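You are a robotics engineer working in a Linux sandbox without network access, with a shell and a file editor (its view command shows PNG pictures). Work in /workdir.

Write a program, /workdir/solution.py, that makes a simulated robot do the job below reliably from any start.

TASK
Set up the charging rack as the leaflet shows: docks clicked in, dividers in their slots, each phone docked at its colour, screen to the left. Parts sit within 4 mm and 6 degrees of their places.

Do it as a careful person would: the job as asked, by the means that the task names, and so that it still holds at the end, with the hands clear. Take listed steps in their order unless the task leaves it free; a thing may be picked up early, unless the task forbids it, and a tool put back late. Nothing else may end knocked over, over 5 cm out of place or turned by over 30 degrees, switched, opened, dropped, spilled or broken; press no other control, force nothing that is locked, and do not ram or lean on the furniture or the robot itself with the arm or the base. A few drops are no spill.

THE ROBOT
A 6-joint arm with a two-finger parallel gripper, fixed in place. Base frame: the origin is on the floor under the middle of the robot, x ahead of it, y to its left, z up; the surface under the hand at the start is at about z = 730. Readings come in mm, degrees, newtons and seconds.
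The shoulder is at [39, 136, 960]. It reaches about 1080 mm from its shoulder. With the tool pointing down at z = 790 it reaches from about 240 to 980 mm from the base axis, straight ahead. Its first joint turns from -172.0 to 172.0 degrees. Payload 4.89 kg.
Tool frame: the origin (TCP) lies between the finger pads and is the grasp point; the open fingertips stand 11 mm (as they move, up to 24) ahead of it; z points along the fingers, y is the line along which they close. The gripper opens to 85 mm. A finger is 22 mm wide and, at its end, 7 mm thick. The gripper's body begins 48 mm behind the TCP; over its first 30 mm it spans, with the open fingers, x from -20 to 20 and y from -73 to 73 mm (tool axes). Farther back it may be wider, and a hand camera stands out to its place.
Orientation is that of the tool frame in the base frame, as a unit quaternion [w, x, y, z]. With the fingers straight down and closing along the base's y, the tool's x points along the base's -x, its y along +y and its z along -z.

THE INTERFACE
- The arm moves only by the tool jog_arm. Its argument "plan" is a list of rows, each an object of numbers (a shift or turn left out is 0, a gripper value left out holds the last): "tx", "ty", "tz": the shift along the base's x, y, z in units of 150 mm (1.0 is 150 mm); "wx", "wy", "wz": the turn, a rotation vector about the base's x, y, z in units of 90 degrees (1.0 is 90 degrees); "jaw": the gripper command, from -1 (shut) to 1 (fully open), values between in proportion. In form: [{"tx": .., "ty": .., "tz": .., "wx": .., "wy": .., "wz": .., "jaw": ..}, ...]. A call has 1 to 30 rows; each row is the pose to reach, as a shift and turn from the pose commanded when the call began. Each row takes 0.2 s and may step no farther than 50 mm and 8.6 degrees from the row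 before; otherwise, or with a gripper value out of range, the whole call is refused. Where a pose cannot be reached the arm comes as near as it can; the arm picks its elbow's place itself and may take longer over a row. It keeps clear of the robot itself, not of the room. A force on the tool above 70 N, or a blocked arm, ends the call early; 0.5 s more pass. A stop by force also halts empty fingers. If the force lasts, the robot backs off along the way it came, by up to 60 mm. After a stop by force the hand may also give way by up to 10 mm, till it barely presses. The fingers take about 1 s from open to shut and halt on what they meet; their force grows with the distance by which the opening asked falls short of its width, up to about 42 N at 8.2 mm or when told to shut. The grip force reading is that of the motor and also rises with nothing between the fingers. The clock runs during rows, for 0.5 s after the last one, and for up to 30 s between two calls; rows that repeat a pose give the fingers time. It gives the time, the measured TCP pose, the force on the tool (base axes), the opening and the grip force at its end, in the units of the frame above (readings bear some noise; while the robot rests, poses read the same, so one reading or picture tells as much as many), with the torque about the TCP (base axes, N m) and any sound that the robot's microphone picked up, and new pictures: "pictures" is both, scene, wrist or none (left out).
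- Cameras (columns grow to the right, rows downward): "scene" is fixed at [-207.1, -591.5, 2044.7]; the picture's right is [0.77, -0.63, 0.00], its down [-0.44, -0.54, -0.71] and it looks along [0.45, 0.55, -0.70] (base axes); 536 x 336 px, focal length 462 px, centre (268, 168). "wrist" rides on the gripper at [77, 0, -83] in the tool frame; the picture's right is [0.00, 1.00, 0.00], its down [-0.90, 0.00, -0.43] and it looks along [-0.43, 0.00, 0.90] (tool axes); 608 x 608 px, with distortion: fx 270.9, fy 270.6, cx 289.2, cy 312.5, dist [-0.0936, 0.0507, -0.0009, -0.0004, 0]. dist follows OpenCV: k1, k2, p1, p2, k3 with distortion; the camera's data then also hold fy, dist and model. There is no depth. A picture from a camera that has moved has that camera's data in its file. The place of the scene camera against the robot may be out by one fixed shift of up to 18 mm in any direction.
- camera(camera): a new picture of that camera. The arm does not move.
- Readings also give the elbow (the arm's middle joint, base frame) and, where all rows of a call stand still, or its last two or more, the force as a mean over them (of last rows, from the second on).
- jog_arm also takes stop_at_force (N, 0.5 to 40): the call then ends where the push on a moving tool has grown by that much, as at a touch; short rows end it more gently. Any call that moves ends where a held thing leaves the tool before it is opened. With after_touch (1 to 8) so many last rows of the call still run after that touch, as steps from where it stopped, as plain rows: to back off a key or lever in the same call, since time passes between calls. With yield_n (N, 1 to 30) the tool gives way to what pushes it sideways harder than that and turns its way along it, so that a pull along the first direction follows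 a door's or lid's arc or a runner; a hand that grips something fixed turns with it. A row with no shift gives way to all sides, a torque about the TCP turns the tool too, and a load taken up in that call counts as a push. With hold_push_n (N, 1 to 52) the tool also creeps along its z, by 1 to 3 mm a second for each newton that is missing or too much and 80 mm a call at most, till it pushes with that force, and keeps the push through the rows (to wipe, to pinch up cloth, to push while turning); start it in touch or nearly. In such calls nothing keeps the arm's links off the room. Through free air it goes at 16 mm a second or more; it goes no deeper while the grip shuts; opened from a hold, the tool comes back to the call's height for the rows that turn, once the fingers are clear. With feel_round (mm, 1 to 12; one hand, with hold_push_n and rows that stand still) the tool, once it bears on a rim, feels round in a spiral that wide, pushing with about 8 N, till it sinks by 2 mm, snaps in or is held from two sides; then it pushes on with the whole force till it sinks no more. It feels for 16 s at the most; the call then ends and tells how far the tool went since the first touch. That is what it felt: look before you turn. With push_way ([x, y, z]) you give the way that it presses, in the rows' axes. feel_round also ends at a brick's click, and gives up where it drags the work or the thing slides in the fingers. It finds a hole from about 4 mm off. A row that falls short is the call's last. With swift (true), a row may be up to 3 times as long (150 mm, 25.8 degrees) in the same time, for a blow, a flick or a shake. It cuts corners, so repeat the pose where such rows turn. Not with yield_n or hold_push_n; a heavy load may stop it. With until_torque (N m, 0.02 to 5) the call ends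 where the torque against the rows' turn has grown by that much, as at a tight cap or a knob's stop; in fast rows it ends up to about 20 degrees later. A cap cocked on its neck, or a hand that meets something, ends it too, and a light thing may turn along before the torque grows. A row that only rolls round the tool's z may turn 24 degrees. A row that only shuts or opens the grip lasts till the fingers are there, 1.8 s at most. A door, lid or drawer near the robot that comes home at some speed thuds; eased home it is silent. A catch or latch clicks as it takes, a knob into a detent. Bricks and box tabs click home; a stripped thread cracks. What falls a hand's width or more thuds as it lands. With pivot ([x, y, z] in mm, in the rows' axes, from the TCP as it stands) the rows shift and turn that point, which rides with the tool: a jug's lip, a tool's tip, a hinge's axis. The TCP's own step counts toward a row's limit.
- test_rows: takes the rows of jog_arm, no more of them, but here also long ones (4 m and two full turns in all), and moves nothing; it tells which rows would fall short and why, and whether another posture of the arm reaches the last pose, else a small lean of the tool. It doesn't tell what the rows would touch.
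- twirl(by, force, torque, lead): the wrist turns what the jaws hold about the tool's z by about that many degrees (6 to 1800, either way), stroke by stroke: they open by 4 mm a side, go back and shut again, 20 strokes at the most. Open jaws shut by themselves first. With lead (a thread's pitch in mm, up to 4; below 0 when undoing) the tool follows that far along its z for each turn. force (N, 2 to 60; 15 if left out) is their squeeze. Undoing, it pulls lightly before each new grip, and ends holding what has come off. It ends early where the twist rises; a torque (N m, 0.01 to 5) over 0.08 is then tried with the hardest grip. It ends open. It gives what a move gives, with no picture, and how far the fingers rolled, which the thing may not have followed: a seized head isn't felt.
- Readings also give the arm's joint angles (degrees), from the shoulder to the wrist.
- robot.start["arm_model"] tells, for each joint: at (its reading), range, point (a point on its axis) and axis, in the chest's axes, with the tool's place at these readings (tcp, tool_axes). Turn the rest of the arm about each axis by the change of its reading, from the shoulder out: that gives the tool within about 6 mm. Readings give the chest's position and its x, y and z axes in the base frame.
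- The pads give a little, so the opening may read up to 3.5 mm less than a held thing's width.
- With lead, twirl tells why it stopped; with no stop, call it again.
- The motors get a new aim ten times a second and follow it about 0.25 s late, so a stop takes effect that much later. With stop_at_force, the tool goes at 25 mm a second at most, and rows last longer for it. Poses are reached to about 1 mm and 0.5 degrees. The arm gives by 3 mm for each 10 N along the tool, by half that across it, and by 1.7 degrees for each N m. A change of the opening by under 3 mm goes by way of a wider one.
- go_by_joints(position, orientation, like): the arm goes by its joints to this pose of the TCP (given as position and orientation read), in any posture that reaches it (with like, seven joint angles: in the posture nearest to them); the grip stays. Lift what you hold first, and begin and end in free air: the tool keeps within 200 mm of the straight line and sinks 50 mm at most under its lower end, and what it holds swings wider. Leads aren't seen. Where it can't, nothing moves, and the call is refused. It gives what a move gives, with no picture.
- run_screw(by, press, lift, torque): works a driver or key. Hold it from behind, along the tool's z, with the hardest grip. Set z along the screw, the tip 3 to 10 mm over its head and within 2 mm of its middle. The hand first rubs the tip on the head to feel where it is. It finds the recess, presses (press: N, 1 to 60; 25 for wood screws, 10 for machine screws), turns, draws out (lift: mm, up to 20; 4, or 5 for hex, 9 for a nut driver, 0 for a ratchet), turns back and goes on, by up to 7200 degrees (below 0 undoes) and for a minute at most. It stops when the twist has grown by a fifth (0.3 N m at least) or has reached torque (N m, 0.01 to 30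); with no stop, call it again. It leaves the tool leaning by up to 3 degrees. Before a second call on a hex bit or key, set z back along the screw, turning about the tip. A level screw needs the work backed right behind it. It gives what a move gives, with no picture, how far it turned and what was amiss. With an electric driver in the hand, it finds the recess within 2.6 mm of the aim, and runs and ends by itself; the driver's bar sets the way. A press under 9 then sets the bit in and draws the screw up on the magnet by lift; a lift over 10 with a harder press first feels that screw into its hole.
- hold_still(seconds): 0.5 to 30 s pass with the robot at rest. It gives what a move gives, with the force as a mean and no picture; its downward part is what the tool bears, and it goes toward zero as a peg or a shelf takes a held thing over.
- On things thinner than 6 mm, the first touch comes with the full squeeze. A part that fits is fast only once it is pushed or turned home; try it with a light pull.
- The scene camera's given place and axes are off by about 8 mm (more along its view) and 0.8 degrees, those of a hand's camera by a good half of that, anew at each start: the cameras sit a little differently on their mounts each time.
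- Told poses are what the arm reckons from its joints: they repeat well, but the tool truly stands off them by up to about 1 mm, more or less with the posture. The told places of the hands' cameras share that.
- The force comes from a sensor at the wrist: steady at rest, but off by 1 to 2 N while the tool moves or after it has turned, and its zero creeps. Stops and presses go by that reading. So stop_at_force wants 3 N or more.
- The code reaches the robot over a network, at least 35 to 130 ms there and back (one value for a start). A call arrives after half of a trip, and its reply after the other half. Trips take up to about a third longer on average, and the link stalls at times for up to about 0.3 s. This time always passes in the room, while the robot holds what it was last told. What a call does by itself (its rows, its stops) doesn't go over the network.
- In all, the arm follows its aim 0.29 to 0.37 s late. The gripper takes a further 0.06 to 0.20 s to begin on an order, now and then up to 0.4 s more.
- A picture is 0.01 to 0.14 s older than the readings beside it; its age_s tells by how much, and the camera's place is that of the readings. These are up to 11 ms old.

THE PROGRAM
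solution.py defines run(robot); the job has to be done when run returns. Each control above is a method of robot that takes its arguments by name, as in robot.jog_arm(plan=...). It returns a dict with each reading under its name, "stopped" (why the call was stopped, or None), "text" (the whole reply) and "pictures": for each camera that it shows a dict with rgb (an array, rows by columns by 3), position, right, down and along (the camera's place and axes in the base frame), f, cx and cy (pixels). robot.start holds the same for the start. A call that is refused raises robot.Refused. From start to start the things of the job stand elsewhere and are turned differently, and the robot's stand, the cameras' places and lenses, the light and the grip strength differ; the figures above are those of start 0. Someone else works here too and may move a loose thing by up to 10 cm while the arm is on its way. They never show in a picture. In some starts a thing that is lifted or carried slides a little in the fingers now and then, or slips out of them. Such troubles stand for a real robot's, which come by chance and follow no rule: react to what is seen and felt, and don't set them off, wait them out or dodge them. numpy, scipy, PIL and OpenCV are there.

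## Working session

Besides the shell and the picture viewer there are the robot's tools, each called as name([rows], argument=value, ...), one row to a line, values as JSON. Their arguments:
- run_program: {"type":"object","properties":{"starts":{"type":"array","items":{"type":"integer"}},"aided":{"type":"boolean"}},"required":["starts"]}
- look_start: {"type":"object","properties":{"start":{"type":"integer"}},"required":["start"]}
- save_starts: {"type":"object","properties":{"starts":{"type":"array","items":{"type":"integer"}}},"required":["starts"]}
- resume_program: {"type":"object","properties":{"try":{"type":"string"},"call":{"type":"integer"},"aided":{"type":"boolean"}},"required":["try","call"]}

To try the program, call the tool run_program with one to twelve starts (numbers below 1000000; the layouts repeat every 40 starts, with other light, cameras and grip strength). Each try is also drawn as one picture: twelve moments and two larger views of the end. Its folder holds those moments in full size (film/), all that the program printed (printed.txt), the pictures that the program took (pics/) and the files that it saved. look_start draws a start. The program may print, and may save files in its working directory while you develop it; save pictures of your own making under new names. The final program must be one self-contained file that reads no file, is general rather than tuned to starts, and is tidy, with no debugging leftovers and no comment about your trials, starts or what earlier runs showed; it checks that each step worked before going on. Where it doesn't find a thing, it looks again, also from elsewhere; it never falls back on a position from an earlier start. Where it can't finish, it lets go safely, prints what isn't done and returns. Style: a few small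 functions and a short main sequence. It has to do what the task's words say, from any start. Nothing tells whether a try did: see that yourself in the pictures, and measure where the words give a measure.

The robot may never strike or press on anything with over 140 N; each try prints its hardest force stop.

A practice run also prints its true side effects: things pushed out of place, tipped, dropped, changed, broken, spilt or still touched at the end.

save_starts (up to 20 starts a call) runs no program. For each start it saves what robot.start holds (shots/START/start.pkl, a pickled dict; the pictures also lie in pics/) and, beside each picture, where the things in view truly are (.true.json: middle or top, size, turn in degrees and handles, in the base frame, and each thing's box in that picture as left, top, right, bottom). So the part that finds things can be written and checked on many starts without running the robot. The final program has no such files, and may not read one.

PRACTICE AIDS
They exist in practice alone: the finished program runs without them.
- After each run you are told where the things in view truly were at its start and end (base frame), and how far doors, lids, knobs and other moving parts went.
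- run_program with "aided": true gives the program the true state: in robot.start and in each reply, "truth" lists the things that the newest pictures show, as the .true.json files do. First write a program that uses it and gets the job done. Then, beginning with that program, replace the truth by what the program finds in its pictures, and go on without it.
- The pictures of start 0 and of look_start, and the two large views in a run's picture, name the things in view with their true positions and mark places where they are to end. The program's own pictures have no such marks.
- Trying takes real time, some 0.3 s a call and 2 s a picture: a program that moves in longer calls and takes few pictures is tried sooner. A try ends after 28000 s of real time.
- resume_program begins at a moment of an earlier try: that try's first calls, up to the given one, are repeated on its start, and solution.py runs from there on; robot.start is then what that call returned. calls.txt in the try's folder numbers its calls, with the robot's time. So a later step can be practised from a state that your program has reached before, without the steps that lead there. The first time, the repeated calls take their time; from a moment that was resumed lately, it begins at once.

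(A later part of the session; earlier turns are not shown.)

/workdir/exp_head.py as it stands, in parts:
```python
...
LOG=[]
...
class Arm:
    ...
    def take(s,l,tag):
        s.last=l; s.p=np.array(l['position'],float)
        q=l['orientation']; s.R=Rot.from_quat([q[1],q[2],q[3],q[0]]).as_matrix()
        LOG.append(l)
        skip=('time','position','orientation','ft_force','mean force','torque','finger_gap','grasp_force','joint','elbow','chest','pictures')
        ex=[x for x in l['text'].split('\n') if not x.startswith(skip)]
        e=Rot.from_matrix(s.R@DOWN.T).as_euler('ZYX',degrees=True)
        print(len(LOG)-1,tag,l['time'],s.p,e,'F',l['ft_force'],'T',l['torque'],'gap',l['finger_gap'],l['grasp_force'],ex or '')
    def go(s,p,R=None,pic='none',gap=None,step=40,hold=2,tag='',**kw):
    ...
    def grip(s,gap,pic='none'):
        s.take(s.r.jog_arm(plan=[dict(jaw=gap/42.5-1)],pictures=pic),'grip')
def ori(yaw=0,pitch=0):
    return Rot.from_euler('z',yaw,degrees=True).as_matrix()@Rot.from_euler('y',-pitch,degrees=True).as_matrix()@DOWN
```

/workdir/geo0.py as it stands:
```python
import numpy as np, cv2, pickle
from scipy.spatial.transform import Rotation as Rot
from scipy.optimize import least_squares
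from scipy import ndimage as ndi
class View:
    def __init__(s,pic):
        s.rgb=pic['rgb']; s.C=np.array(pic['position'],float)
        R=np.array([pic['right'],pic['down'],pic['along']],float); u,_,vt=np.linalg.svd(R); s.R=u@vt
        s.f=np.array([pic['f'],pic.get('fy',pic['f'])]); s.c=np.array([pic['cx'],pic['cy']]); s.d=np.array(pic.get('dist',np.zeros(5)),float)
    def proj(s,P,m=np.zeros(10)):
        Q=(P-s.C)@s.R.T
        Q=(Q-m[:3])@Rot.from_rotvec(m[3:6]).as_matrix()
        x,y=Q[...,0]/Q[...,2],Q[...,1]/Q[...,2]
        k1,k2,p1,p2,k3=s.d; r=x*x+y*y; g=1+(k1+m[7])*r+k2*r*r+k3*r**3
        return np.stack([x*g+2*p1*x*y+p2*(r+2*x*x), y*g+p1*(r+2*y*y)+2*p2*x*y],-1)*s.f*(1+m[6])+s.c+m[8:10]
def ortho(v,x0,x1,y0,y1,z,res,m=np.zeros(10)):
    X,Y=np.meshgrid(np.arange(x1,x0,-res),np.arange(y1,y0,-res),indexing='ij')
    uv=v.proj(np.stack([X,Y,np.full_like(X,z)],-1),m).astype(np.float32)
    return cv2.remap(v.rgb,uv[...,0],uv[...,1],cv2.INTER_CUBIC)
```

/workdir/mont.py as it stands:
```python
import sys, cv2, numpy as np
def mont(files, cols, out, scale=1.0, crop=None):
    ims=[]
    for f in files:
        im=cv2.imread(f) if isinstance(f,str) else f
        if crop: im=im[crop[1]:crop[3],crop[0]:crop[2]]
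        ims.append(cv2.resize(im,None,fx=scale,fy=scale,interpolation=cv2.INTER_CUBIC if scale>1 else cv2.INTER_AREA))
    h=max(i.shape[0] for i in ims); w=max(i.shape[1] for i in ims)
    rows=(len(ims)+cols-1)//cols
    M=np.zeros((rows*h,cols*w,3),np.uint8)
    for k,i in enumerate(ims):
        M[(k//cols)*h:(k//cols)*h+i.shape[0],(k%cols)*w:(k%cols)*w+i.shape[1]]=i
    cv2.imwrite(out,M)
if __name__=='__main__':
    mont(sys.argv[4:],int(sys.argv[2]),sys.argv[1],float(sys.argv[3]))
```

View /workdir/tmp/a.png

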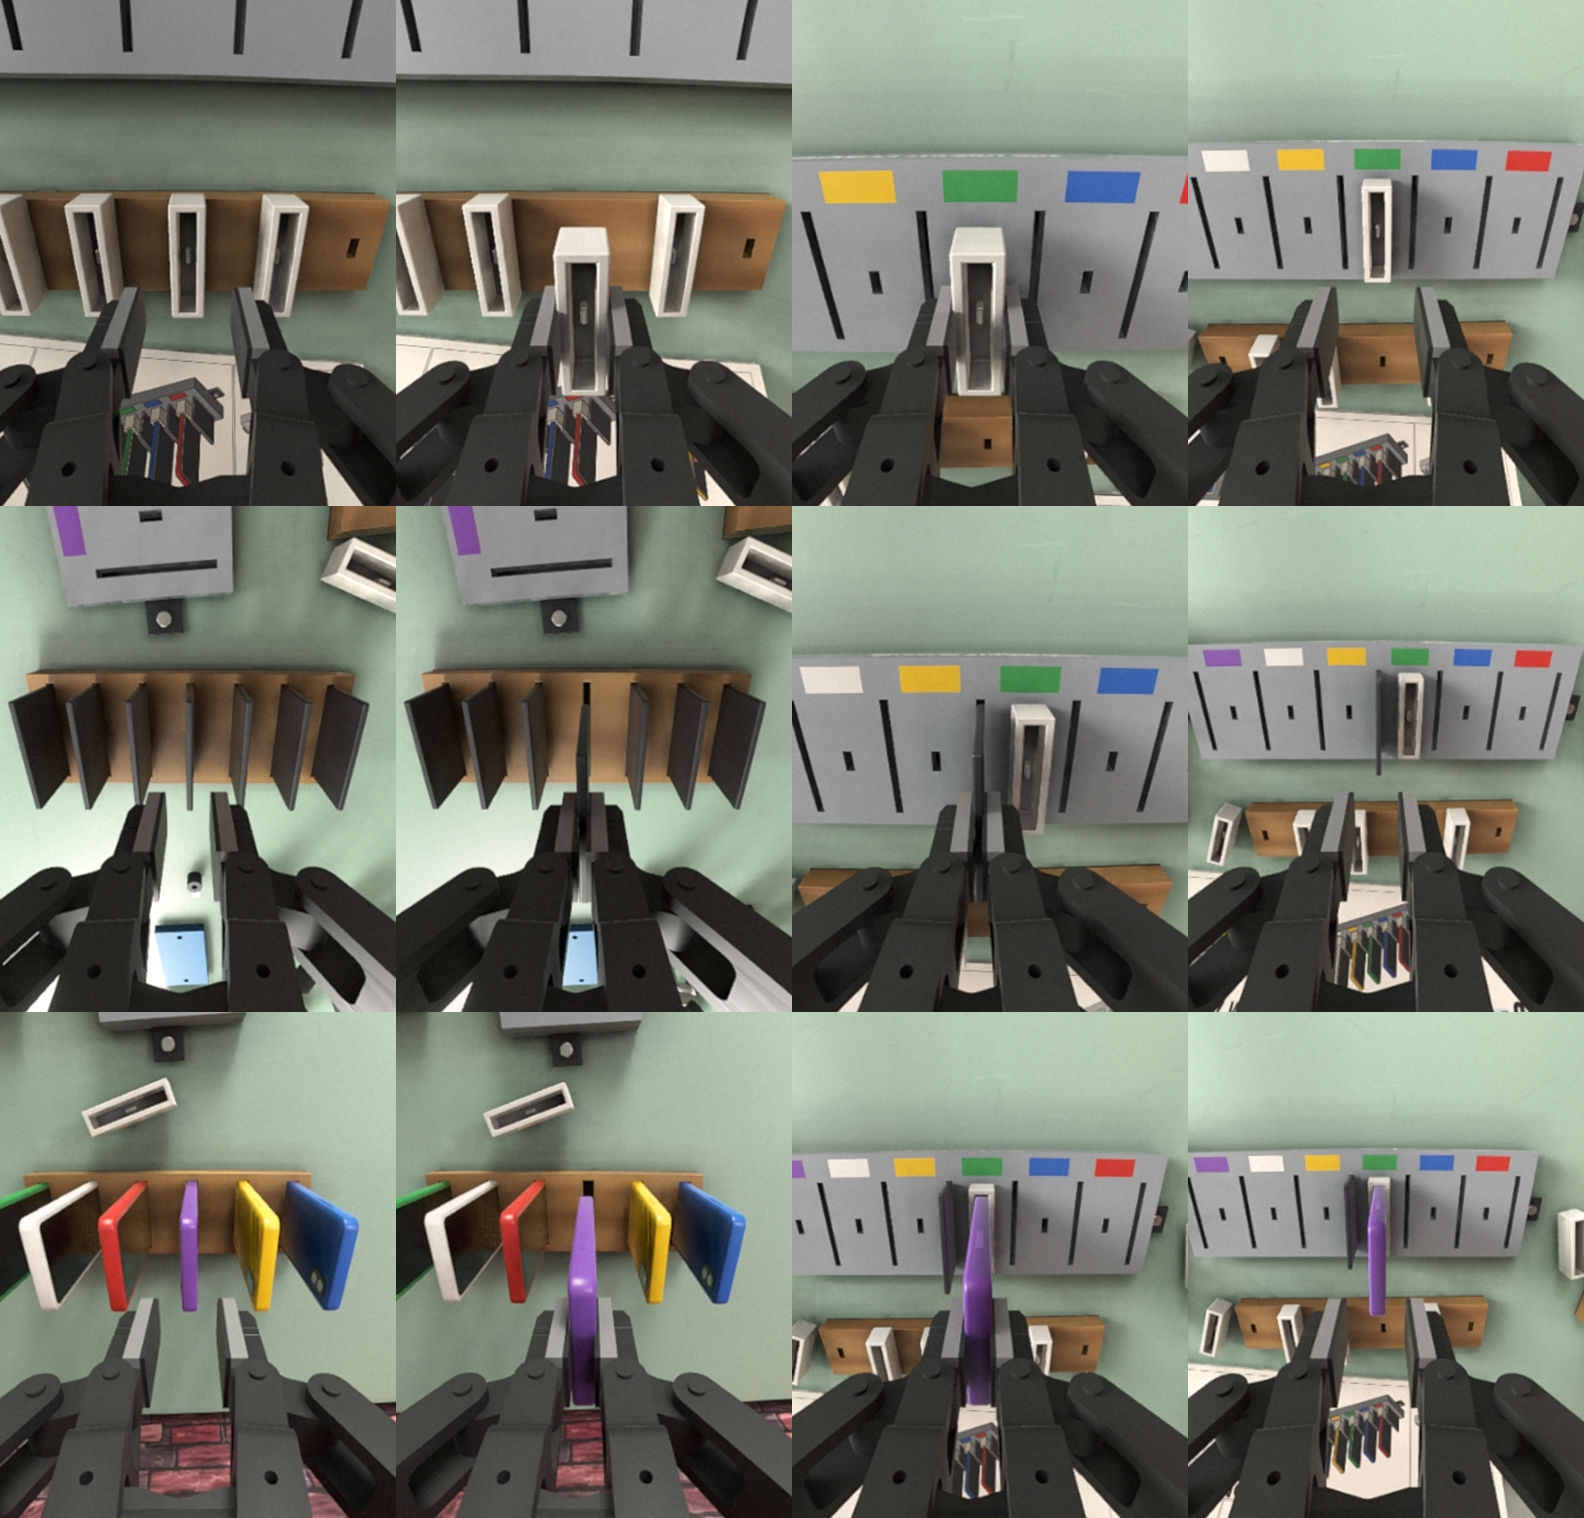

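```bash
cd /workdir; cat > reach0.py <<'E'
import json,pickle,numpy as np
from scipy.spatial.transform import Rotation as Rot
np.set_printoptions(precision=1,suppress=True,linewidth=160)
def things(s):
    T={}
    for c in ['scene','wrist']:
        for t in json.load(open(f'shots/{s}/pics/000_{c}.true.json'))['things']: T[(t['name'],tuple(t['centre']))]=t
    return list(T.values())
def stretch(p,z):
    W=p-242*z-np.array([60,0,960.]); r=np.hypot(*W[:2]); a=np.arctan2(W[1],W[0])-np.arcsin(134.5/r)
    n=np.array([-np.sin(a),np.cos(a),0]); o=np.cross(z,n); o/=np.linalg.norm(o)
    return np.linalg.norm(W-134.5*n-100*o)
if __name__=='__main__':
  for s in (0,1,2):
    m=pickle.load(open(f'shots/{s}/start.pkl','rb'))['arm_model']; P=np.array(m['point']);A=np.array(m['axis'])
    n=A[1]; f=lambda v:np.linalg.norm(v-n*(v@n))
    print(f(P[3]-P[1]),f(P[4]-P[3]),(P[6]-P[0])@n,f(P[6]-P[4]),(np.array(m['tcp'])-P[5])@A[6],(P[6]-P[5])@A[5],m['range'])
  for s in range(40):
    out=[]
    for t in things(s):
        c=np.array(t['centre'],float); c[2]=t['foot_top_z'][1]
        if stretch(c,np.array([0,0,-1.]))>805:
            res=[]
            for yaw in (t['yaw'],t['yaw']+90):
                ax=np.array([np.cos(np.radians(yaw)),np.sin(np.radians(yaw)),0]); need=None
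                for tilt in sorted(range(-60,61,2),key=abs):
                    if stretch(c,Rot.from_rotvec(ax*np.radians(tilt)).apply([0,0,-1.]))<808: need=tilt;break
                res.append(need)
            out.append(f"{t['name'][-11:]} {c[:2]} y{t['yaw']} t{t['tilt']} str{stretch(c,np.array([0,0,-1.])):.0f} {res}")
    if out: print(s,*out,sep='\n   ')
E
python3 reach0.py
```

```text
425.0008311965006 392.07203358057416 133.99365 141.36516557466462 242.04255999999998 -99.95625999999997 [[-170.0, 170.0], [-95.0, 112.0], [0.0, 0.0], [2.0, 164.0], [-66.0, 273.0], [-170.0, 170.0], [-175.0, 175.0]]
424.94862120811473 391.9993583184168 134.04598000000001 141.34616728071617 242.01868000000002 -99.92476000000009 [[-170.0, 170.0], [-95.0, 112.0], [0.0, 0.0], [2.0, 164.0], [-66.0, 273.0], [-170.0, 170.0], [-175.0, 175.0]]
425.02125342405407 392.0265803967419 133.98623 141.43536065762692 242.10968 -99.97666999999997 [[-170.0, 170.0], [-95.0, 112.0], [0.0, 0.0], [2.0, 164.0], [-66.0, 273.0], [-170.0, 170.0], [-175.0, 175.0]]
2
   l red phone [799. 585.] y21.0 t0 str844 [34, -10]
   green phone [877. 616.] y21.0 t0 str925 [None, -32]
   white phone [838. 600.] y21.0 t0 str884 [None, -20]
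3
   l red phone [699. 689.] y-5.0 t0 str842 [10, -14]
   green phone [782. 682.] y-5.0 t0 str895 [30, -36]
   white phone [741. 685.] y-5.0 t0 str868 [20, -24]
   urple phone [657. 692.] y-5.0 t0 str816 [4, -4]
   white dock [815. 592.] y-4.0 t0 str851 [16, -16]
4
   green phone [754. 625.] y-7.0 t0 str836 [10, -10]
   white phone [712. 630.] y-7.0 t0 str809 [2, -2]
6
   green phone [734. 679.] y31.0 t0 str859 [None, -14]
   white phone [697. 658.] y31.0 t0 str818 [10, -4]
   white dock [861. 621.] y-120.0 t90 str905 [None, 30]
   white dock [837. 506.] y-93.0 t0 str819 [4, 6]
7
   green phone [776. 580.] y6.0 t0 str823 [8, -6]
10
   l red phone [763. 609.] y-4.0 t0 str832 [8, -8]
   green phone [847. 604.] y-4.0 t0 str894 [34, -30]
   white phone [805. 606.] y-4.0 t0 str862 [20, -18]
11
   green phone [808. 588.] y3.0 t0 str853 [20, -14]
   white phone [766. 586.] y3.0 t0 str819 [6, -4]
12
   green phone [707. 683.] y17.0 t0 str843 [18, -10]
   white phone [667. 670.] y17.0 t0 str806 [0, 0]
13
   l red phone [749. 603.] y-2.0 t0 str818 [4, -4]
   green phone [833. 600.] y-2.0 t0 str880 [28, -24]
   white phone [791. 602.] y-2.0 t0 str849 [16, -14]
15
   green phone [744. 661.] y0.0 t0 str853 [16, -16]
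   white phone [702. 661.] y0.0 t0 str823 [6, -6]
16
   green phone [851. 540.] y-9.0 t0 str860 [18, -18]
   white phone [809. 547.] y-9.0 t0 str829 [8, -8]
17
   green phone [834. 581.] y28.0 t0 str870 [None, -16]
   white phone [797. 562.] y28.0 t0 str829 [None, -6]
18
   green phone [755. 617.] y-22.0 t0 str831 [6, -14]
   white phone [716. 632.] y-22.0 t0 str813 [2, -4]
19
   l red phone [837. 540.] y5.0 t0 str848 [20, -12]
   green phone [920. 548.] y5.0 t0 str921 [None, -36]
   white phone [879. 544.] y5.0 t0 str885 [46, -22]
   urple phone [795. 536.] y5.0 t0 str812 [2, -2]
   white dock [882. 445.] y127.0 t0 str826 [-6, None]
20
   green phone [851. 502.] y-13.0 t0 str839 [10, -10]
   white phone [810. 511.] y-13.0 t0 str810 [2, -2]
21
   green phone [762. 661.] y4.0 t0 str866 [22, -18]
   white phone [720. 657.] y4.0 t0 str833 [10, -8]
   white dock [779. 574.] y-88.0 t0 str812 [2, 2]
22
   l red phone [801. 555.] y3.0 t0 str828 [10, -6]
   green phone [885. 559.] y3.0 t0 str898 [52, -28]
   white phone [843. 557.] y3.0 t0 str863 [26, -16]
23
   l red phone [756. 634.] y26.0 t0 str843 [36, -10]
   green phone [832. 671.] y26.0 t0 str924 [None, -32]
   white phone [794. 652.] y26.0 t0 str884 [None, -20]
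   white dock [897. 477.] y-93.0 t0 str856 [14, 24]
   white dock [895. 427.] y-93.0 t0 str830 [6, 12]
   white dock [892. 377.] y-93.0 t0 str805 [0, 0]
24
   green phone [676. 745.] y31.0 t0 str868 [None, -16]
   white phone [640. 723.] y31.0 t0 str829 [16, -6]
25
   green phone [747. 694.] y31.0 t0 str878 [None, -18]
   white phone [711. 673.] y31.0 t0 str838 [34, -8]
   white dock [829. 525.] y73.0 t90 str822 [-6, -6]
26
   l red phone [756. 606.] y-13.0 t0 str825 [6, -8]
   green phone [838. 587.] y-13.0 t0 str876 [22, -28]
   white phone [797. 596.] y-13.0 t0 str850 [14, -16]
27
   green phone [676. 705.] y9.0 t0 str838 [12, -10]
   white phone [634. 699.] y9.0 t0 str806 [0, 0]
28
   green phone [771. 558.] y-11.0 t0 str806 [0, 0]
31
   l red phone [664. 691.] y25.0 t0 str820 [8, -4]
   green phone [740. 726.] y25.0 t0 str896 [None, -24]
   white phone [702. 708.] y25.0 t0 str858 [34, -14]
   white dock [840. 612.] y-162.0 t23 str884 [None, 22]
   white dock [829. 529.] y-84.0 t0 str825 [6, 10]
32
   l red phone [686. 661.] y14.0 t0 str812 [2, -2]
   green phone [768. 681.] y14.0 t0 str884 [42, -22]
   white phone [727. 671.] y14.0 t0 str848 [20, -12]
   white dock [865. 455.] y-96.0 t0 str817 [4, 4]
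33
   green phone [804. 560.] y-3.0 t0 str833 [10, -8]
35
   green phone [752. 586.] y20.0 t0 str809 [2, -2]
36
   green phone [661. 741.] y22.0 t0 str856 [26, -14]
   white phone [622. 725.] y22.0 t0 str819 [6, -4]
37
   l red phone [674. 680.] y-5.0 t0 str818 [4, -4]
   green phone [757. 672.] y-5.0 t0 str870 [20, -24]
   white phone [715. 676.] y-5.0 t0 str843 [12, -14]
   white dock [789. 584.] y158.0 t0 str826 [-6, 10]
   white dock [897. 577.] y1.0 t90 str908 [None, -38]
   white dock [837. 509.] y-94.0 t0 str821 [4, 6]
38
   green phone [750. 598.] y-23.0 t0 str815 [2, -4]
39
   l red phone [726. 619.] y-15.0 t0 str811 [2, -2]
   green phone [808. 597.] y-15.0 t0 str859 [16, -22]
   white phone [767. 608.] y-15.0 t0 str834 [8, -12]
```

```bash
cd /workdir; python3 -c "
import pickle,numpy as np
from scipy.spatial.transform import Rotation as Rot
np.set_printoptions(precision=1,suppress=True,linewidth=160)
o=[]
for s in range(40):
    st=pickle.load(open(f'shots/{s}/start.pkl','rb')); w=st['pictures']['wrist']; q=st['orientation']
    R=Rot.from_quat([q[1],q[2],q[3],q[0]]).as_matrix()
    o.append(np.r_[R.T@(w['position']-st['position']),np.degrees(np.arcsin(R.T@w['along']))[:2],w['f'],w['cx'],w['cy'],w['dist'][0]*100,w['age_s']*1000,w['rgb'].shape[:2]])
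o=np.array(o);print(o.min(0),o.max(0),sep='\n')
"
cat exp_head.py > solution.py; cat >> solution.py <<'E'
import builtins,sys
def run(robot):
    global print
    print=lambda *a,**k:None
    P=lambda *a: builtins.print(*a)
    a=Arm(robot)
    a.go([600,280,1100],ori(0),pic='wrist')
    key=lambda l:[(t['name'],np.array(t['centre']),t['yaw'],t['tilt']) for t in l['truth']]
    T0=key(a.last)
    todo=[i for i,t in enumerate(T0) if t[3]==0 and np.hypot(t[1][0]-60,t[1][1])<890]
    for i in todo:
        T=key(a.last); n,c,yaw,tilt=T[i]
        if tilt: continue
        th,h=(4,62) if 'div' in n else (9,122) if 'phone' in n else (18,34)
        y=(yaw+90+90)%180-90
        if 'div' in n: y=yaw-90
        if 'phone' in n: y=yaw+90
        top=c[2]+h/2; z=top+(3 if th!=9 else -2); zs=z+(90 if th==9 else 150)
        a.go([a.p[0],a.p[1],max(a.p[2],930)])
        a.go([c[0],c[1],max(zs,930)],ori(y),gap=th+14)
        c2=key(a.last)[i][1]
        if np.linalg.norm(c2-c)>3: P('MOVED',i,n,c,c2,a.last['time']); continue
        a.go([c[0],c[1],z],ori(y),step=30)
        a.grip(0)
        rel=lambda: (a.R.T@(key(a.last)[i][1]-a.p),key(a.last)[i][3],a.last['finger_gap'])
        r0=rel(); rs=[]
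        a.go([c[0],c[1],z+25],step=8); rs.append(rel())
        a.go([c[0],c[1],zs]); rs.append(rel())
        a.go([450,280,zs],ori(0)); rs.append(rel())
        a.go([450,280,zs-60],ori(0)); rs.append(rel())
        a.go([450,280,zs],ori(0)); rs.append(rel())
        a.go([c[0],c[1],zs],ori(y)); rs.append(rel())
        if max(np.abs(r[0]-r0[0]).max() for r in rs)>1.6 or max(r[1] for r in rs)>1:
            P('SLIP',i,n,a.last['time'],r0,*[f'\n     {r}' for r in rs]); P([l['text'].split('\n')[-1] for l in LOG[-6:] if 'heard' in l['text']], key(a.last)[i])
            a.go(a.p,pic='wrist')
            if a.last['finger_gap']>2:
                a.go([400,-100+40*i,zs]); a.go([400,-100+40*i,z-8],step=10,stop_at_force=6); a.grip(th+14); a.go([a.p[0],a.p[1],930])
            continue
        a.go([c[0],c[1],z+25]);a.go([c[0],c[1],z+1],step=5,stop_at_force=10)
        a.grip(th+14)
    T=key(a.last)
    P(len(todo),'parts; changed:',[(i,t[0],t0[1],t[1],t[3]) for i,(t,t0) in enumerate(zip(T,T0)) if np.linalg.norm(t[1]-t0[1])>4])
    pickle.dump(LOG,open('log.pkl','wb'))
E
```

```text
[ 75.9  -1.  -82.8 -25.6  -0.1 270.9 289.2 312.5  -9.4  13.  608.  608. ]
[ 78.3   0.8 -81.9 -25.3   0.1 270.9 289.2 312.5  -9.4 121.  608.  608. ]
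```

run_program(starts=[41,42,43,44], aided=true)

```text
start 41: the program ran to its end; ended at 428 s after 217 calls; force stops 0; side effects: none; picture: runs/007_start41/film.png
truly, at the start (base frame, mm): black divider middle [470.0, -94.0, 766.0], turned 14.0 degrees; black divider middle [501.0, -87.0, 766.0], turned 14.0 degrees; black divider middle [532.0, -79.0, 766.0], turned 14.0 degrees; black divider middle [563.0, -72.0, 766.0], turned 14.0 degrees; black divider middle [594.0, -64.0, 766.0], turned 14.0 degrees; black divider middle [625.0, -56.0, 766.0], turned 14.0 degrees; black divider middle [656.0, -49.0, 766.0], turned 14.0 degrees; small red phone middle [582.0, 530.0, 796.0], turned -5.0 degrees; small blue phone middle [457.0, 540.0, 796.0], turned -5.0 degrees; small green phone middle [666.0, 523.0, 796.0], turned -5.0 degrees; small yellow phone middle [499.0, 536.0, 796.0], turned -5.0 degrees; small white phone middle [624.0, 526.0, 796.0], turned -5.0 degrees; small purple phone middle [541.0, 533.0, 796.0], turned -5.0 degrees; white dock middle [621.0, 437.0, 747.0], turned 83.0 degrees; white dock middle [701.0, 290.0, 756.0], turned -100.0 degrees; white dock middle [692.0, 241.0, 756.0], turned -100.0 degrees
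truly, at the end (base frame, mm): black divider middle [469.0, -95.0, 766.0], turned 14.0 degrees; black divider middle [501.0, -87.0, 766.0], turned 14.0 degrees; black divider middle [531.0, -79.0, 766.0], turned 14.0 degrees; black divider middle [562.0, -72.0, 766.0], turned 14.0 degrees; black divider middle [655.0, -50.0, 766.0], turned 14.0 degrees; small red phone middle [582.0, 530.0, 796.0], turned -5.0 degrees; small blue phone middle [457.0, 540.0, 796.0], turned -5.0 degrees; small green phone middle [397.0, 243.0, 791.0], turned -5.0 degrees; small yellow phone middle [401.0, 300.0, 791.0], turned -5.0 degrees; small white phone middle [624.0, 526.0, 796.0], turned -5.0 degrees; small purple phone middle [540.0, 532.0, 796.0], turned -5.0 degrees; white dock middle [621.0, 437.0, 747.0], turned 83.0 degrees; white dock middle [702.0, 290.0, 756.0], turned -100.0 degrees; white dock middle [692.0, 241.0, 756.0], turned -100.0 degrees; white dock middle [684.0, 191.0, 756.0], turned -100.0 degrees; white dock middle [675.0, 142.0, 756.0], turned -100.0 degrees
SLIP 4 black divider 121.0 (array([-0.4,  0.1, 34.4]), 0, 4.0) 
     (array([-0.4, -0.1, 38.2]), 0, 4.0) 
     (array([-0.6,  0.2, 37.7]), 0, 4.0) 
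     (array([-1. ,  0.1, 38. ]), 0, 4.0) 
     (array([-0.3, -0.4, 37.9]), 0, 4.0) 
     (array([-0.3, -0.1, 38.1]), 0, 4.0) 
     (array([-0.6,  0.3, 43.9]), 0, 4.0)
[] ('black divider', array([595., -64., 906.]), 14.0, 0)
SLIP 5 black divider 154.2 (array([-0.1, -0.3, 34.1]), 0, 4.0) 
     (array([ 0. , -0.1, 52.5]), 0, 4.0) 
     (array([-0.1, -0.4, 52.6]), 0, 4.0) 
     (array([ 0.3, -0.1, 52.9]), 1, 4.0) 
     (array([-0.2,  0. , 52.4]), 0, 4.0) 
     (array([-0.3, -0.1, 53. ]), 0, 4.0) 
     (array([ 0.3, -0.5, 52.3]), 1, 4.0)
[] ('black divider', array([625., -57., 897.]), 14.0, 1)
SLIP 9 small green phone 264.4 (array([ 0.6,  0.6, 59.3]), 0, 9.3) 
     (array([ 0.7,  0.1, 59.4]), 0, 8.7) 
     (array([ 0.4,  0.1, 58.8]), 0, 8.7) 
     (array([-0. , -0.4, 59.2]), 0, 8.7) 
     (array([ 0.5, -0.3, 59.1]), 1, 8.7) 
     (array([-0.1,  0.6, 59.9]), 0, 8.7) 
     (array([-0.6, -0.1, 63.3]), 1, 8.7)
[] ('small green phone', array([666., 524., 882.]), -5.0, 1)
SLIP 10 small yellow phone 296.1 (array([-0.1, -0.2, 58.8]), 0, 9.3) 
     (array([ 0.1, -0.4, 59.3]), 0, 9.3) 
     (array([-0.2,  0.1, 59. ]), 0, 8.7) 
     (array([-0.2, -0.4, 58.5]), 0, 8.7) 
     (array([-0.7, -0. , 58.5]), 1, 8.7) 
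     (array([-0.1, -0.4, 60.8]), 0, 8.7) 
     (array([-0.5, -0.2, 61.8]), 0, 8.7)
[] ('small yellow phone', array([499., 536., 883.]), -5.0, 0)
16 parts; changed: [(4, 'black divider', array([594., -64., 766.]), array([366.,  51., 732.]), 90), (5, 'black divider', array([625., -56., 766.]), array([399., 100., 761.]), 0), (9, 'small green phone', array([666., 523., 796.]), array([397., 243., 791.]), 0), (10, 'small yellow phone', array([499., 536., 796.]), array([401., 300., 791.]), 0)]

start 42: the program crashed; ended at 208 s after 101 calls; force stops 0; side effects: none; picture: runs/007_start42/film.png
truly, at the start (base frame, mm): black divider middle [561.0, 21.0, 766.0], turned 0.0 degrees; black divider middle [593.0, 22.0, 766.0], turned 0.0 degrees; black divider middle [625.0, 22.0, 766.0], turned 0.0 degrees; black divider middle [657.0, 22.0, 766.0], turned 0.0 degrees; black divider middle [689.0, 22.0, 766.0], turned 0.0 degrees; black divider middle [721.0, 22.0, 766.0], turned 0.0 degrees; black divider middle [753.0, 22.0, 766.0], turned 0.0 degrees; small red phone middle [799.0, 585.0, 796.0], turned 21.0 degrees; small blue phone middle [682.0, 539.0, 796.0], turned 21.0 degrees; small green phone middle [877.0, 616.0, 796.0], turned 21.0 degrees; small yellow phone middle [721.0, 554.0, 796.0], turned 21.0 degrees; small white phone middle [838.0, 600.0, 796.0], turned 21.0 degrees; small purple phone middle [760.0, 570.0, 796.0], turned 21.0 degrees; white dock middle [821.0, 403.0, 748.0], turned -40.0 degrees; white dock middle [808.0, 313.0, 756.0], turned -82.0 degrees; white dock middle [815.0, 264.0, 756.0], turned -82.0 degrees
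truly, at the end (base frame, mm): black divider middle [561.0, 22.0, 766.0], turned 0.0 degrees; black divider middle [593.0, 22.0, 766.0], turned 0.0 degrees; black divider middle [625.0, 21.0, 766.0], turned 0.0 degrees; black divider middle [657.0, 22.0, 766.0], turned 0.0 degrees; black divider middle [753.0, 22.0, 766.0], turned 0.0 degrees; small red phone middle [799.0, 585.0, 796.0], turned 21.0 degrees; small blue phone middle [682.0, 539.0, 796.0], turned 21.0 degrees; small green phone middle [877.0, 616.0, 796.0], turned 21.0 degrees; small yellow phone middle [721.0, 554.0, 796.0], turned 21.0 degrees; small white phone middle [838.0, 600.0, 796.0], turned 21.0 degrees; small purple phone middle [760.0, 570.0, 796.0], turned 21.0 degrees; white dock middle [821.0, 403.0, 748.0], turned -40.0 degrees; white dock middle [808.0, 313.0, 756.0], turned -82.0 degrees; white dock middle [815.0, 264.0, 756.0], turned -82.0 degrees; white dock middle [822.0, 214.0, 756.0], turned -82.0 degrees; white dock middle [829.0, 165.0, 756.0], turned -82.0 degrees
SLIP 4 black divider 125.4 (array([-0.1,  0. , 33.7]), 0, 4.1) 
     (array([-0.2,  0.5, 47.7]), 1, 4.1) 
     (array([ 0.3, -0.1, 47.8]), 1, 4.1) 
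     (array([ 0.1, -0. , 47.9]), 0, 4.1) 
     (array([ 0.3,  0.5, 47.6]), 0, 4.1) 
     (array([ 0. ,  0.3, 47.4]), 1, 4.1) 
     (array([-0.4, -0.3, 47.3]), 0, 4.1)
[] ('black divider', array([688.,  21., 902.]), 0.0, 0)
SLIP 5 black divider 160.2 (array([-0. , -0.2, 33.8]), 0, 4.1) 
     (array([-0.1, -0. , 33.9]), 0, 4.1) 
     (array([-0.4,  0.1, 34.5]), 0, 4.1) 
     (array([ 0.2,  0.2, 33.6]), 0, 4.1) 
     (array([-0.4, -0. , 34.1]), 0, 4.1) 
     (array([ 0.3,  0.4, 34.4]), 0, 4.1) 
     (array([-1.2, -0.4, 38.4]), 0, 4.1)
[] ('black divider', array([721.,  21., 911.]), 0.0, 0)
Traceback (most recent call last):
  File "solution.py", line 60, in run
    a.go([c[0],c[1],z+25],step=8); rs.append(rel())
    ~~~~^^^^^^^^^^^^^^^^^^^^^^^^^
  File "solution.py", line 27, in go
    s.take(s.r.jog_arm(plan=rows,pictures=pic,**kw),tag)
           ~~~~~~~~~~~^^^^^^^^^^^^^^^^^^^^^^^^^^^^^
Refused: the rows must be a list of 1 to 30 entries

start 43: the program ran to its end; ended at 263 s after 131 calls; force stops 0; side effects: none; picture: runs/007_start43/film.png
truly, at the start (base frame, mm): black divider middle [682.0, 46.0, 766.0], turned 26.0 degrees; black divider middle [711.0, 60.0, 766.0], turned 26.0 degrees; black divider middle [740.0, 74.0, 766.0], turned 26.0 degrees; black divider middle [769.0, 88.0, 766.0], turned 26.0 degrees; black divider middle [797.0, 102.0, 766.0], turned 26.0 degrees; black divider middle [826.0, 116.0, 766.0], turned 26.0 degrees; black divider middle [855.0, 130.0, 766.0], turned 26.0 degrees; small red phone middle [699.0, 689.0, 796.0], turned -5.0 degrees; small blue phone middle [573.0, 699.0, 796.0], turned -5.0 degrees; small green phone middle [782.0, 682.0, 796.0], turned -5.0 degrees; small yellow phone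 middle [615.0, 696.0, 796.0], turned -5.0 degrees; small white phone middle [741.0, 685.0, 796.0], turned -5.0 degrees; small purple phone middle [657.0, 692.0, 796.0], turned -5.0 degrees; white dock middle [815.0, 592.0, 747.0], turned -4.0 degrees; white dock middle [786.0, 480.0, 756.0], turned -91.0 degrees; white dock middle [785.0, 430.0, 756.0], turned -91.0 degrees
truly, at the end (base frame, mm): black divider middle [682.0, 45.0, 766.0], turned 26.0 degrees; black divider middle [710.0, 60.0, 766.0], turned 26.0 degrees; black divider middle [739.0, 74.0, 766.0], turned 26.0 degrees; black divider middle [767.0, 88.0, 766.0], turned 26.0 degrees; black divider middle [797.0, 101.0, 766.0], turned 26.0 degrees; black divider middle [825.0, 116.0, 766.0], turned 26.0 degrees; black divider middle [854.0, 130.0, 766.0], turned 26.0 degrees; small red phone middle [699.0, 689.0, 796.0], turned -5.0 degrees; small blue phone middle [567.0, 622.0, 770.0], turned -5.0 degrees; small green phone middle [782.0, 682.0, 796.0], turned -5.0 degrees; small yellow phone middle [615.0, 696.0, 796.0], turned -5.0 degrees; small white phone middle [741.0, 685.0, 796.0], turned -5.0 degrees; small purple phone middle [657.0, 692.0, 796.0], turned -5.0 degrees; white dock middle [815.0, 592.0, 747.0], turned -4.0 degrees; white dock middle [786.0, 480.0, 756.0], turned -91.0 degrees; white dock middle [785.0, 430.0, 756.0], turned -91.0 degrees
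10 parts; changed: [(8, 'small blue phone', array([573., 699., 796.]), array([567., 622., 770.]), 101)]

start 44: the program ran to its end; ended at 346 s after 172 calls; force stops 0; side effects: none; picture: runs/007_start44/film.png
truly, at the start (base frame, mm): black divider middle [621.0, 30.0, 766.0], turned -4.0 degrees; black divider middle [653.0, 28.0, 766.0], turned -4.0 degrees; black divider middle [685.0, 25.0, 766.0], turned -4.0 degrees; black divider middle [717.0, 23.0, 766.0], turned -4.0 degrees; black divider middle [749.0, 21.0, 766.0], turned -4.0 degrees; black divider middle [780.0, 18.0, 766.0], turned -4.0 degrees; black divider middle [812.0, 16.0, 766.0], turned -4.0 degrees; small red phone middle [671.0, 635.0, 796.0], turned -7.0 degrees; small blue phone middle [546.0, 650.0, 796.0], turned -7.0 degrees; small green phone middle [754.0, 625.0, 796.0], turned -7.0 degrees; small yellow phone middle [587.0, 645.0, 796.0], turned -7.0 degrees; small white phone middle [712.0, 630.0, 796.0], turned -7.0 degrees; small purple phone middle [629.0, 640.0, 796.0], turned -7.0 degrees; white dock middle [798.0, 502.0, 747.0], turned 129.0 degrees; white dock middle [780.0, 353.0, 756.0], turned -79.0 degrees; white dock middle [790.0, 304.0, 756.0], turned -79.0 degrees
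truly, at the end (base frame, mm): black divider middle [513.0, 176.0, 732.0], turned -117.0 degrees; black divider middle [431.0, 57.0, 732.0], turned 176.0 degrees; black divider middle [781.0, 19.0, 766.0], turned -4.0 degrees; small red phone middle [671.0, 636.0, 796.0], turned -7.0 degrees; small blue phone middle [400.0, 220.0, 791.0], turned -7.0 degrees; small green phone middle [754.0, 625.0, 796.0], turned -7.0 degrees; small yellow phone middle [587.0, 645.0, 796.0], turned -7.0 degrees; small white phone middle [712.0, 630.0, 796.0], turned -7.0 degrees; small purple phone middle [629.0, 640.0, 796.0], turned -7.0 degrees; white dock middle [798.0, 502.0, 747.0], turned 129.0 degrees; white dock middle [781.0, 353.0, 756.0], turned -79.0 degrees; white dock middle [790.0, 304.0, 756.0], turned -79.0 degrees; white dock middle [800.0, 255.0, 756.0], turned -79.0 degrees; white dock middle [810.0, 206.0, 756.0], turned -79.0 degrees; white dock middle [862.0, 171.0, 750.0], turned 80.0 degrees; wooden dock holder middle [795.0, 280.0, 739.0], turned -79.0 degrees
SLIP 3 black divider 100.1 (array([ 0.2, -0.3, 34.3]), 0, 3.9) 
     (array([ 0.2,  0.1, 33.9]), 0, 3.9) 
     (array([ 0.4,  0.3, 34.1]), 0, 3.9) 
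     (array([ 0.5,  0.7, 34. ]), 1, 3.9) 
     (array([ 0.3,  0.4, 34. ]), 0, 3.9) 
     (array([ 0.2,  0.3, 34.2]), 0, 3.9) 
     (array([105. , -61.6, 217.5]), 90, 0.0)
['stopped in row 10: the held thing left the tool; the commanded pose is now the measured one'] ('black divider', array([513., 176., 732.]), -117.0, 90)
SLIP 4 black divider 122.1 (array([-0.1,  0.6, 33.1]), 0, 3.9) 
     (array([-0.2, -0. , 33.5]), 0, 3.9) 
     (array([-0.9,  0.4, 33.1]), 0, 3.9) 
     (array([-0.6, -0.1, 32.9]), 1, 3.9) 
     (array([-0.7,  0.3, 33.4]), 0, 3.9) 
     (array([-0.2,  0.4, 33.5]), 0, 3.9) 
     (array([-0.3, -0.4, 37. ]), 0, 3.9)
[] ('black divider', array([749.,  21., 913.]), -4.0, 0)
SLIP 8 small blue phone 235.2 (array([ 0.2,  0.3, 59.4]), 0, 9.0) 
     (array([-0. , -0.4, 59. ]), 0, 9.0) 
     (array([ 0.4,  0.6, 59.6]), 0, 9.0) 
     (array([-0.3,  0.6, 59.8]), 0, 9.0) 
     (array([-0.1,  0.5, 59.5]), 0, 9.0) 
     (array([ 0. ,  0.7, 59.7]), 0, 9.0) 
     (array([ 0.1, -0. , 64.7]), 0, 9.0)
[] ('small blue phone', array([546., 650., 880.]), -7.0, 0)
13 parts; changed: [(3, 'black divider', array([717.,  23., 766.]), array([513., 176., 732.]), 90), (4, 'black divider', array([749.,  21., 766.]), array([431.,  57., 732.]), 90), (8, 'small blue phone', array([546., 650., 796.]), array([400., 220., 791.]), 0)]
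```

```bash
cd /workdir; cat exp_head.py > solution.py; cat >> solution.py <<'E'
import builtins,sys
def run(robot):
    global print
    F=open('full.txt','w')
    print=lambda *a,**k:builtins.print(*a,file=F,flush=True)
    P=lambda *a: builtins.print(*a)
    a=Arm(robot)
    X,Y=580.13,269.42
    def trial(y,zrim,depth,offs,L):
        out=[]
        for dx,dy,yaw,pitch in offs:
            R=ori(yaw,pitch); d=-R[:,2]*L-[0,0,L]
            a.go([X+dx+d[0],y+dy+d[1],zrim+5],R); a.go([X+dx+d[0],y+dy+d[1],zrim+4],R)
            p0=a.p.copy(); f0=np.array(a.last['ft_force'])
            a.go([a.p[0],a.p[1],zrim-depth],step=3,stop_at_force=12)
            out.append(f"({p0[0]-X-d[0]:.1f},{p0[1]-y-d[1]:.1f},{yaw},{pitch}):{zrim-a.p[2]:.1f}")
            a.go([a.p[0],a.p[1],zrim+6],step=10)
        P(*out)
    O=[(0,0,0,0),(0,1,0,0),(0,-1,0,0),(0,1.5,0,0),(0,-1.5,0,0),(0,2.2,0,0),(0,-2.2,0,0),(0,3,0,0),(1,0,0,0),(-1,0,0,0),(2,0,0,0),(-2,0,0,0),(3,0,0,0),(-3,0,0,0),(0,0,2,0),(0,0,-4,0),(0,0,0,3)]
    a.go([714,298,830],ori(1),gap=36)
    a.go([714,298,776],ori(1)); a.go([714,298,776],ori(1))
    a.grip(0)
    a.go([714,298,830],ori(1))
    a.go([X,Y+25,830],ori(0))
    P('dock');trial(Y+25,788.5,5,O,37)
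    a.go([X+2.5,Y+25+2.5,791],ori(0))
    a.take(robot.jog_arm(plan=[dict(tz=0)]*2,hold_push_n=20,feel_round=5),'feel'); P(a.p,a.last['time']-LOG[-2]['time'],a.last['text'].split('\n')[-3:],[k for k in a.last])
    a.grip(32)
    a.go([X,Y+25,870],ori(0))
    a.go([592,17,870],ori(-94),gap=18)
    a.go([592,17,798],ori(-94));a.go([592,17,798],ori(-94))
    a.grip(0)
    a.go([592,17,870],ori(-94))
    a.go([X,Y,870],ori(0))
    P('div');trial(Y,814.5,8,O,63)
    a.go([X+2.5,Y+2.5,817],ori(0))
    a.take(robot.jog_arm(plan=[dict(tz=0)]*2,hold_push_n=15,feel_round=5),'feel'); P(a.p,a.last['time']-LOG[-2]['time'],a.last['text'].split('\n')[-1:])
    a.grip(16)
    a.go([X,Y,920],ori(0))
    a.go([570,576,920],ori(87),gap=24)
    a.go([570,576,855],ori(87));a.go([570,576,855],ori(87))
    a.grip(0)
    a.go([570,576,930],ori(87))
    a.go([X,Y+25,930],ori(0))
    P('phone');trial(Y+25,896.5,7,O,120)
    a.go([X+2.5,Y+25+2.5,899],ori(0))
    a.take(robot.jog_arm(plan=[dict(tz=0)]*2,hold_push_n=20,feel_round=5),'feel'); P(a.p,a.last['time']-LOG[-2]['time'],a.last['text'].split('\n')[-1:])
    a.grip(24)
    a.go([X,Y+25,950],ori(0),pic='wrist')
    a.go([380,-100,900],ori(-40))
    a.go([330,-150,1000],ori(-40,0),pic='both')
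    pickle.dump(LOG,open('log.pkl','wb'))
E
```

```text
(no output)
```

run_program(starts=[0], aided=true)

```text
start 0: the program ran to its end; ended at 372 s after 236 calls; force stops 0; side effects: none; picture: runs/008_start0/film.png
truly, at the start (base frame, mm): black divider middle [496.0, 24.0, 766.0], turned -4.0 degrees; black divider middle [528.0, 21.0, 766.0], turned -4.0 degrees; black divider middle [560.0, 19.0, 766.0], turned -4.0 degrees; black divider middle [592.0, 17.0, 766.0], turned -4.0 degrees; black divider middle [624.0, 14.0, 766.0], turned -4.0 degrees; black divider middle [656.0, 12.0, 766.0], turned -4.0 degrees; black divider middle [688.0, 10.0, 766.0], turned -4.0 degrees; small red phone middle [612.0, 573.0, 796.0], turned -3.0 degrees; small blue phone middle [486.0, 580.0, 796.0], turned -3.0 degrees; small green phone middle [696.0, 569.0, 796.0], turned -3.0 degrees; small yellow phone middle [528.0, 578.0, 796.0], turned -3.0 degrees; small white phone middle [654.0, 571.0, 796.0], turned -3.0 degrees; small purple phone middle [570.0, 576.0, 796.0], turned -3.0 degrees; white dock middle [611.0, 490.0, 747.0], turned -75.0 degrees; white dock middle [713.0, 348.0, 756.0], turned -89.0 degrees; white dock middle [714.0, 298.0, 756.0], turned -89.0 degrees
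truly, at the end (base frame, mm): black divider middle [497.0, 24.0, 766.0], turned -4.0 degrees; black divider middle [529.0, 21.0, 766.0], turned -4.0 degrees; black divider middle [560.0, 19.0, 766.0], turned -4.0 degrees; black divider middle [624.0, 14.0, 766.0], turned -4.0 degrees; black divider middle [656.0, 12.0, 766.0], turned -4.0 degrees; black divider middle [688.0, 10.0, 766.0], turned -4.0 degrees; small red phone middle [612.0, 573.0, 796.0], turned -3.0 degrees; small blue phone middle [486.0, 580.0, 796.0], turned -3.0 degrees; small green phone middle [696.0, 569.0, 796.0], turned -3.0 degrees; small yellow phone middle [528.0, 578.0, 796.0], turned -3.0 degrees; small white phone middle [654.0, 571.0, 796.0], turned -3.0 degrees; small purple phone middle [580.0, 295.0, 820.0], turned -90.0 degrees; white dock middle [611.0, 490.0, 747.0], turned -75.0 degrees; white dock middle [713.0, 348.0, 756.0], turned -89.0 degrees; white dock middle [715.0, 248.0, 756.0], turned -89.0 degrees; white dock middle [714.0, 105.0, 747.0], turned -113.0 degrees
dock
(-0.1,-0.2,0,0):5.9 (-0.2,1.6,0,0):-0.6 (0.2,-1.5,0,0):-0.9 (-0.0,1.5,0,0):-0.6 (-0.1,-1.1,0,0):4.5 (0.2,2.5,0,0):-0.8 (0.1,-2.2,0,0):-0.7 (-0.3,3.7,0,0):-0.9 (1.0,0.2,0,0):4.6 (-0.8,-0.4,0,0):4.9 (2.0,-0.5,0,0):-0.8 (-2.2,-0.5,0,0):-0.8 (3.0,0.5,0,0):-0.9 (-3.1,0.5,0,0):-0.6 (0.1,-0.2,2,0):4.1 (0.5,-0.1,-4,0):4.0 (-1.1,0.1,0,3):4.4
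[580.1 294.1 779.4] 7.0 ['chest axes: [[1.0, 0.0, 0.0], [0.0, 1.0, 0.0], [0.0, 0.0, 1.0]]', 'heard: snap', 'stopped in row 2: it sank and bears again, or is held from two sides; the commanded pose is now the measured one'] ['stopped', 'text', 'time', 'position', 'orientation', 'ft_force', 'mean force', 'torque', 'finger_gap', 'grasp_force', 'joint angles', 'elbow', "joints allow a turn about the tool's z of", 'the tool went since the first touch', 'chest position', 'chest axes', 'heard', 'stopped in row 2', 'truth', 'pictures']
div
(0.1,-0.3,0,0):-0.4 (0.2,1.0,0,0):-0.5 (0.3,-1.3,0,0):-0.5 (-0.4,1.3,0,0):-0.9 (0.2,-1.1,0,0):-0.8 (0.3,2.2,0,0):-0.7 (0.1,-2.2,0,0):-0.8 (0.6,2.5,0,0):-0.8 (1.0,-0.1,0,0):-0.3 (-0.7,0.2,0,0):0.9 (2.3,0.1,0,0):-0.3 (-2.2,0.4,0,0):8.3 (3.2,-0.3,0,0):-0.4 (-2.4,-0.1,0,0):7.5 (-0.2,0.8,2,0):-0.7 (-0.1,-0.2,-4,0):-0.9 (-0.3,0.4,0,3):8.3
[578.7 267.9 802.2] 13.599999999999994 ['stopped in row 2: it sank and bears again, or is held from two sides; the commanded pose is now the measured one']
phone
(-0.2,-0.9,0,0):6.4 (0.1,1.0,0,0):6.5 (-0.3,-1.1,0,0):6.6 (0.1,1.4,0,0):0.2 (-0.4,-1.8,0,0):0.4 (-0.3,2.7,0,0):0.4 (-0.2,-2.5,0,0):0.2 (0.1,2.7,0,0):0.2 (1.2,-0.8,0,0):6.7 (-1.2,-0.0,0,0):0.9 (2.1,0.5,0,0):6.9 (-2.2,-0.6,0,0):0.9 (3.9,-0.0,0,0):7.5 (-2.8,0.4,0,0):0.4 (0.4,0.3,2,0):0.1 (0.3,-0.3,-4,0):0.2 (-0.3,-0.4,0,3):5.9
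[582.6 294.3 879.2] 7.100000000000023 ['stopped in row 2: it sank and bears again, or is held from two sides; the commanded pose is now the measured one']
```

```bash
cd /workdir; ls runs/007_start43/film | tr '\n' ' '; python3 -c "
import cv2,glob,pickle,numpy as np
from geo0 import *
from mont import mont
print(cv2.imread(sorted(glob.glob('runs/007_start43/film/*'))[3]).shape)
ims=[]
for s in range(40):
    st=pickle.load(open(f'shots/{s}/start.pkl','rb')); v=View(st['pictures']['scene'])
    p=np.array(st['position'])+[-30,0,70]; u=v.proj(p); d=np.linalg.norm(p-v.C)
    if 60<u[0]<476 and 60<u[1]<276 and v.C[1]*0==0:
        a=(v.C-p)/d
        ims.append((a[2],s,d,a,v.rgb[int(u[1])-60:int(u[1])+60,int(u[0])-60:int(u[0])+60,::-1]))
ims.sort(key=lambda t:t[0])
for t in ims[:8]: print(t[1],round(t[2]),t[3].round(2))
mont([t[4] for t in ims[:8]],4,'tmp/a.png',3.3)
"
```

```text
00_0s.png 01_19s.png 02_36s.png 03_54s.png 04_71s.png 05_90s.png 06_118s.png 07_139s.png 08_166s.png 09_199s.png 10_236s.png 11_263s.png (400, 640, 3)
36 694 [-0.28 -0.96 -0.01]
0 1408 [-0.49 -0.57  0.66]
5 735 [-0.29  0.51  0.81]
34 823 [ 0.23 -0.54  0.81]
11 681 [-0.22  0.53  0.82]
38 761 [-0.29  0.48  0.83]
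13 1163 [-0.28  0.48  0.83]
31 1115 [-0.21  0.48  0.85]
```

View /workdir/tmp/a.png

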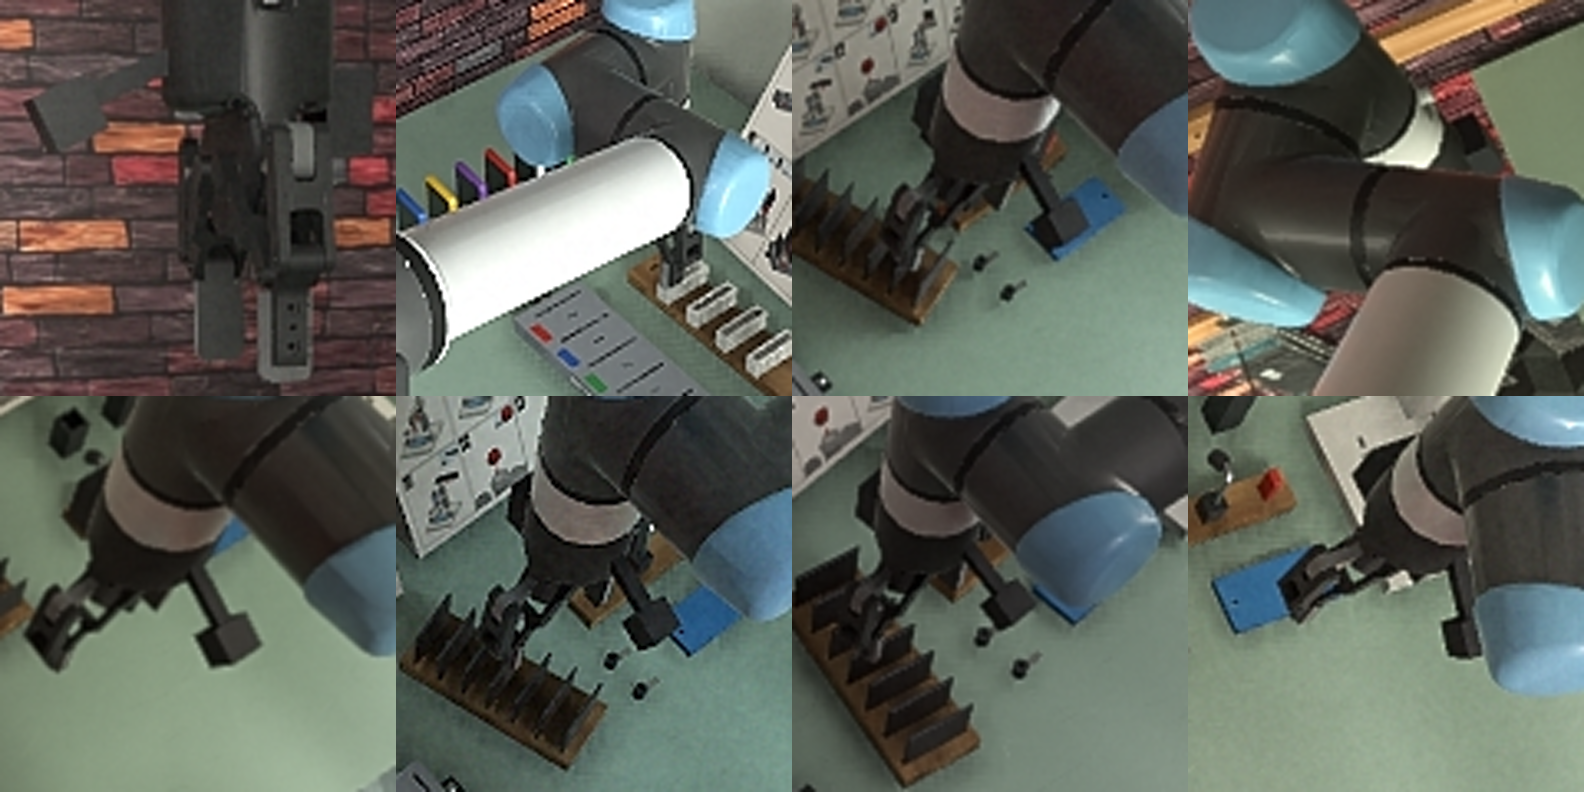

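```bash
cd /workdir; cat shots/36/pics/000_scene.json; cat exp_head.py > solution.py; cat >> solution.py <<'E'
import builtins,sys
def run(robot):
    global print
    print=lambda *a,**k:None
    a=Arm(robot)
    c=robot.start['pictures']['scene']
    p=c['position']+c['along']*480+c['down']*30
    yaw=np.degrees(np.arctan2(c['along'][1],c['along'][0]))
    builtins.print(p,yaw)
    p[2]=max(p[2],900)
    a.go([p[0],p[1],980],ori(0))
    a.go(p,ori(yaw),pic='both')
    for g in (58,18,4): a.grip(g,'both')
    a.go(p,ori(yaw-90),pic='both')
    a.go(p-[0,0,100*(p[2]>930)],ori(yaw-90),pic='both')
    pickle.dump(LOG,open('log.pkl','wb'))
E
```

```text
{"position": [298.6, -471.8, 1040.6], "right": [0.944, -0.3299, 0.0], "down": [-0.0637, -0.1823, -0.9812], "along": [0.3237, 0.9262, -0.1931], "f": 461.6, "cx": 268.0, "cy": 168.0, "age_s": 0.035}
```

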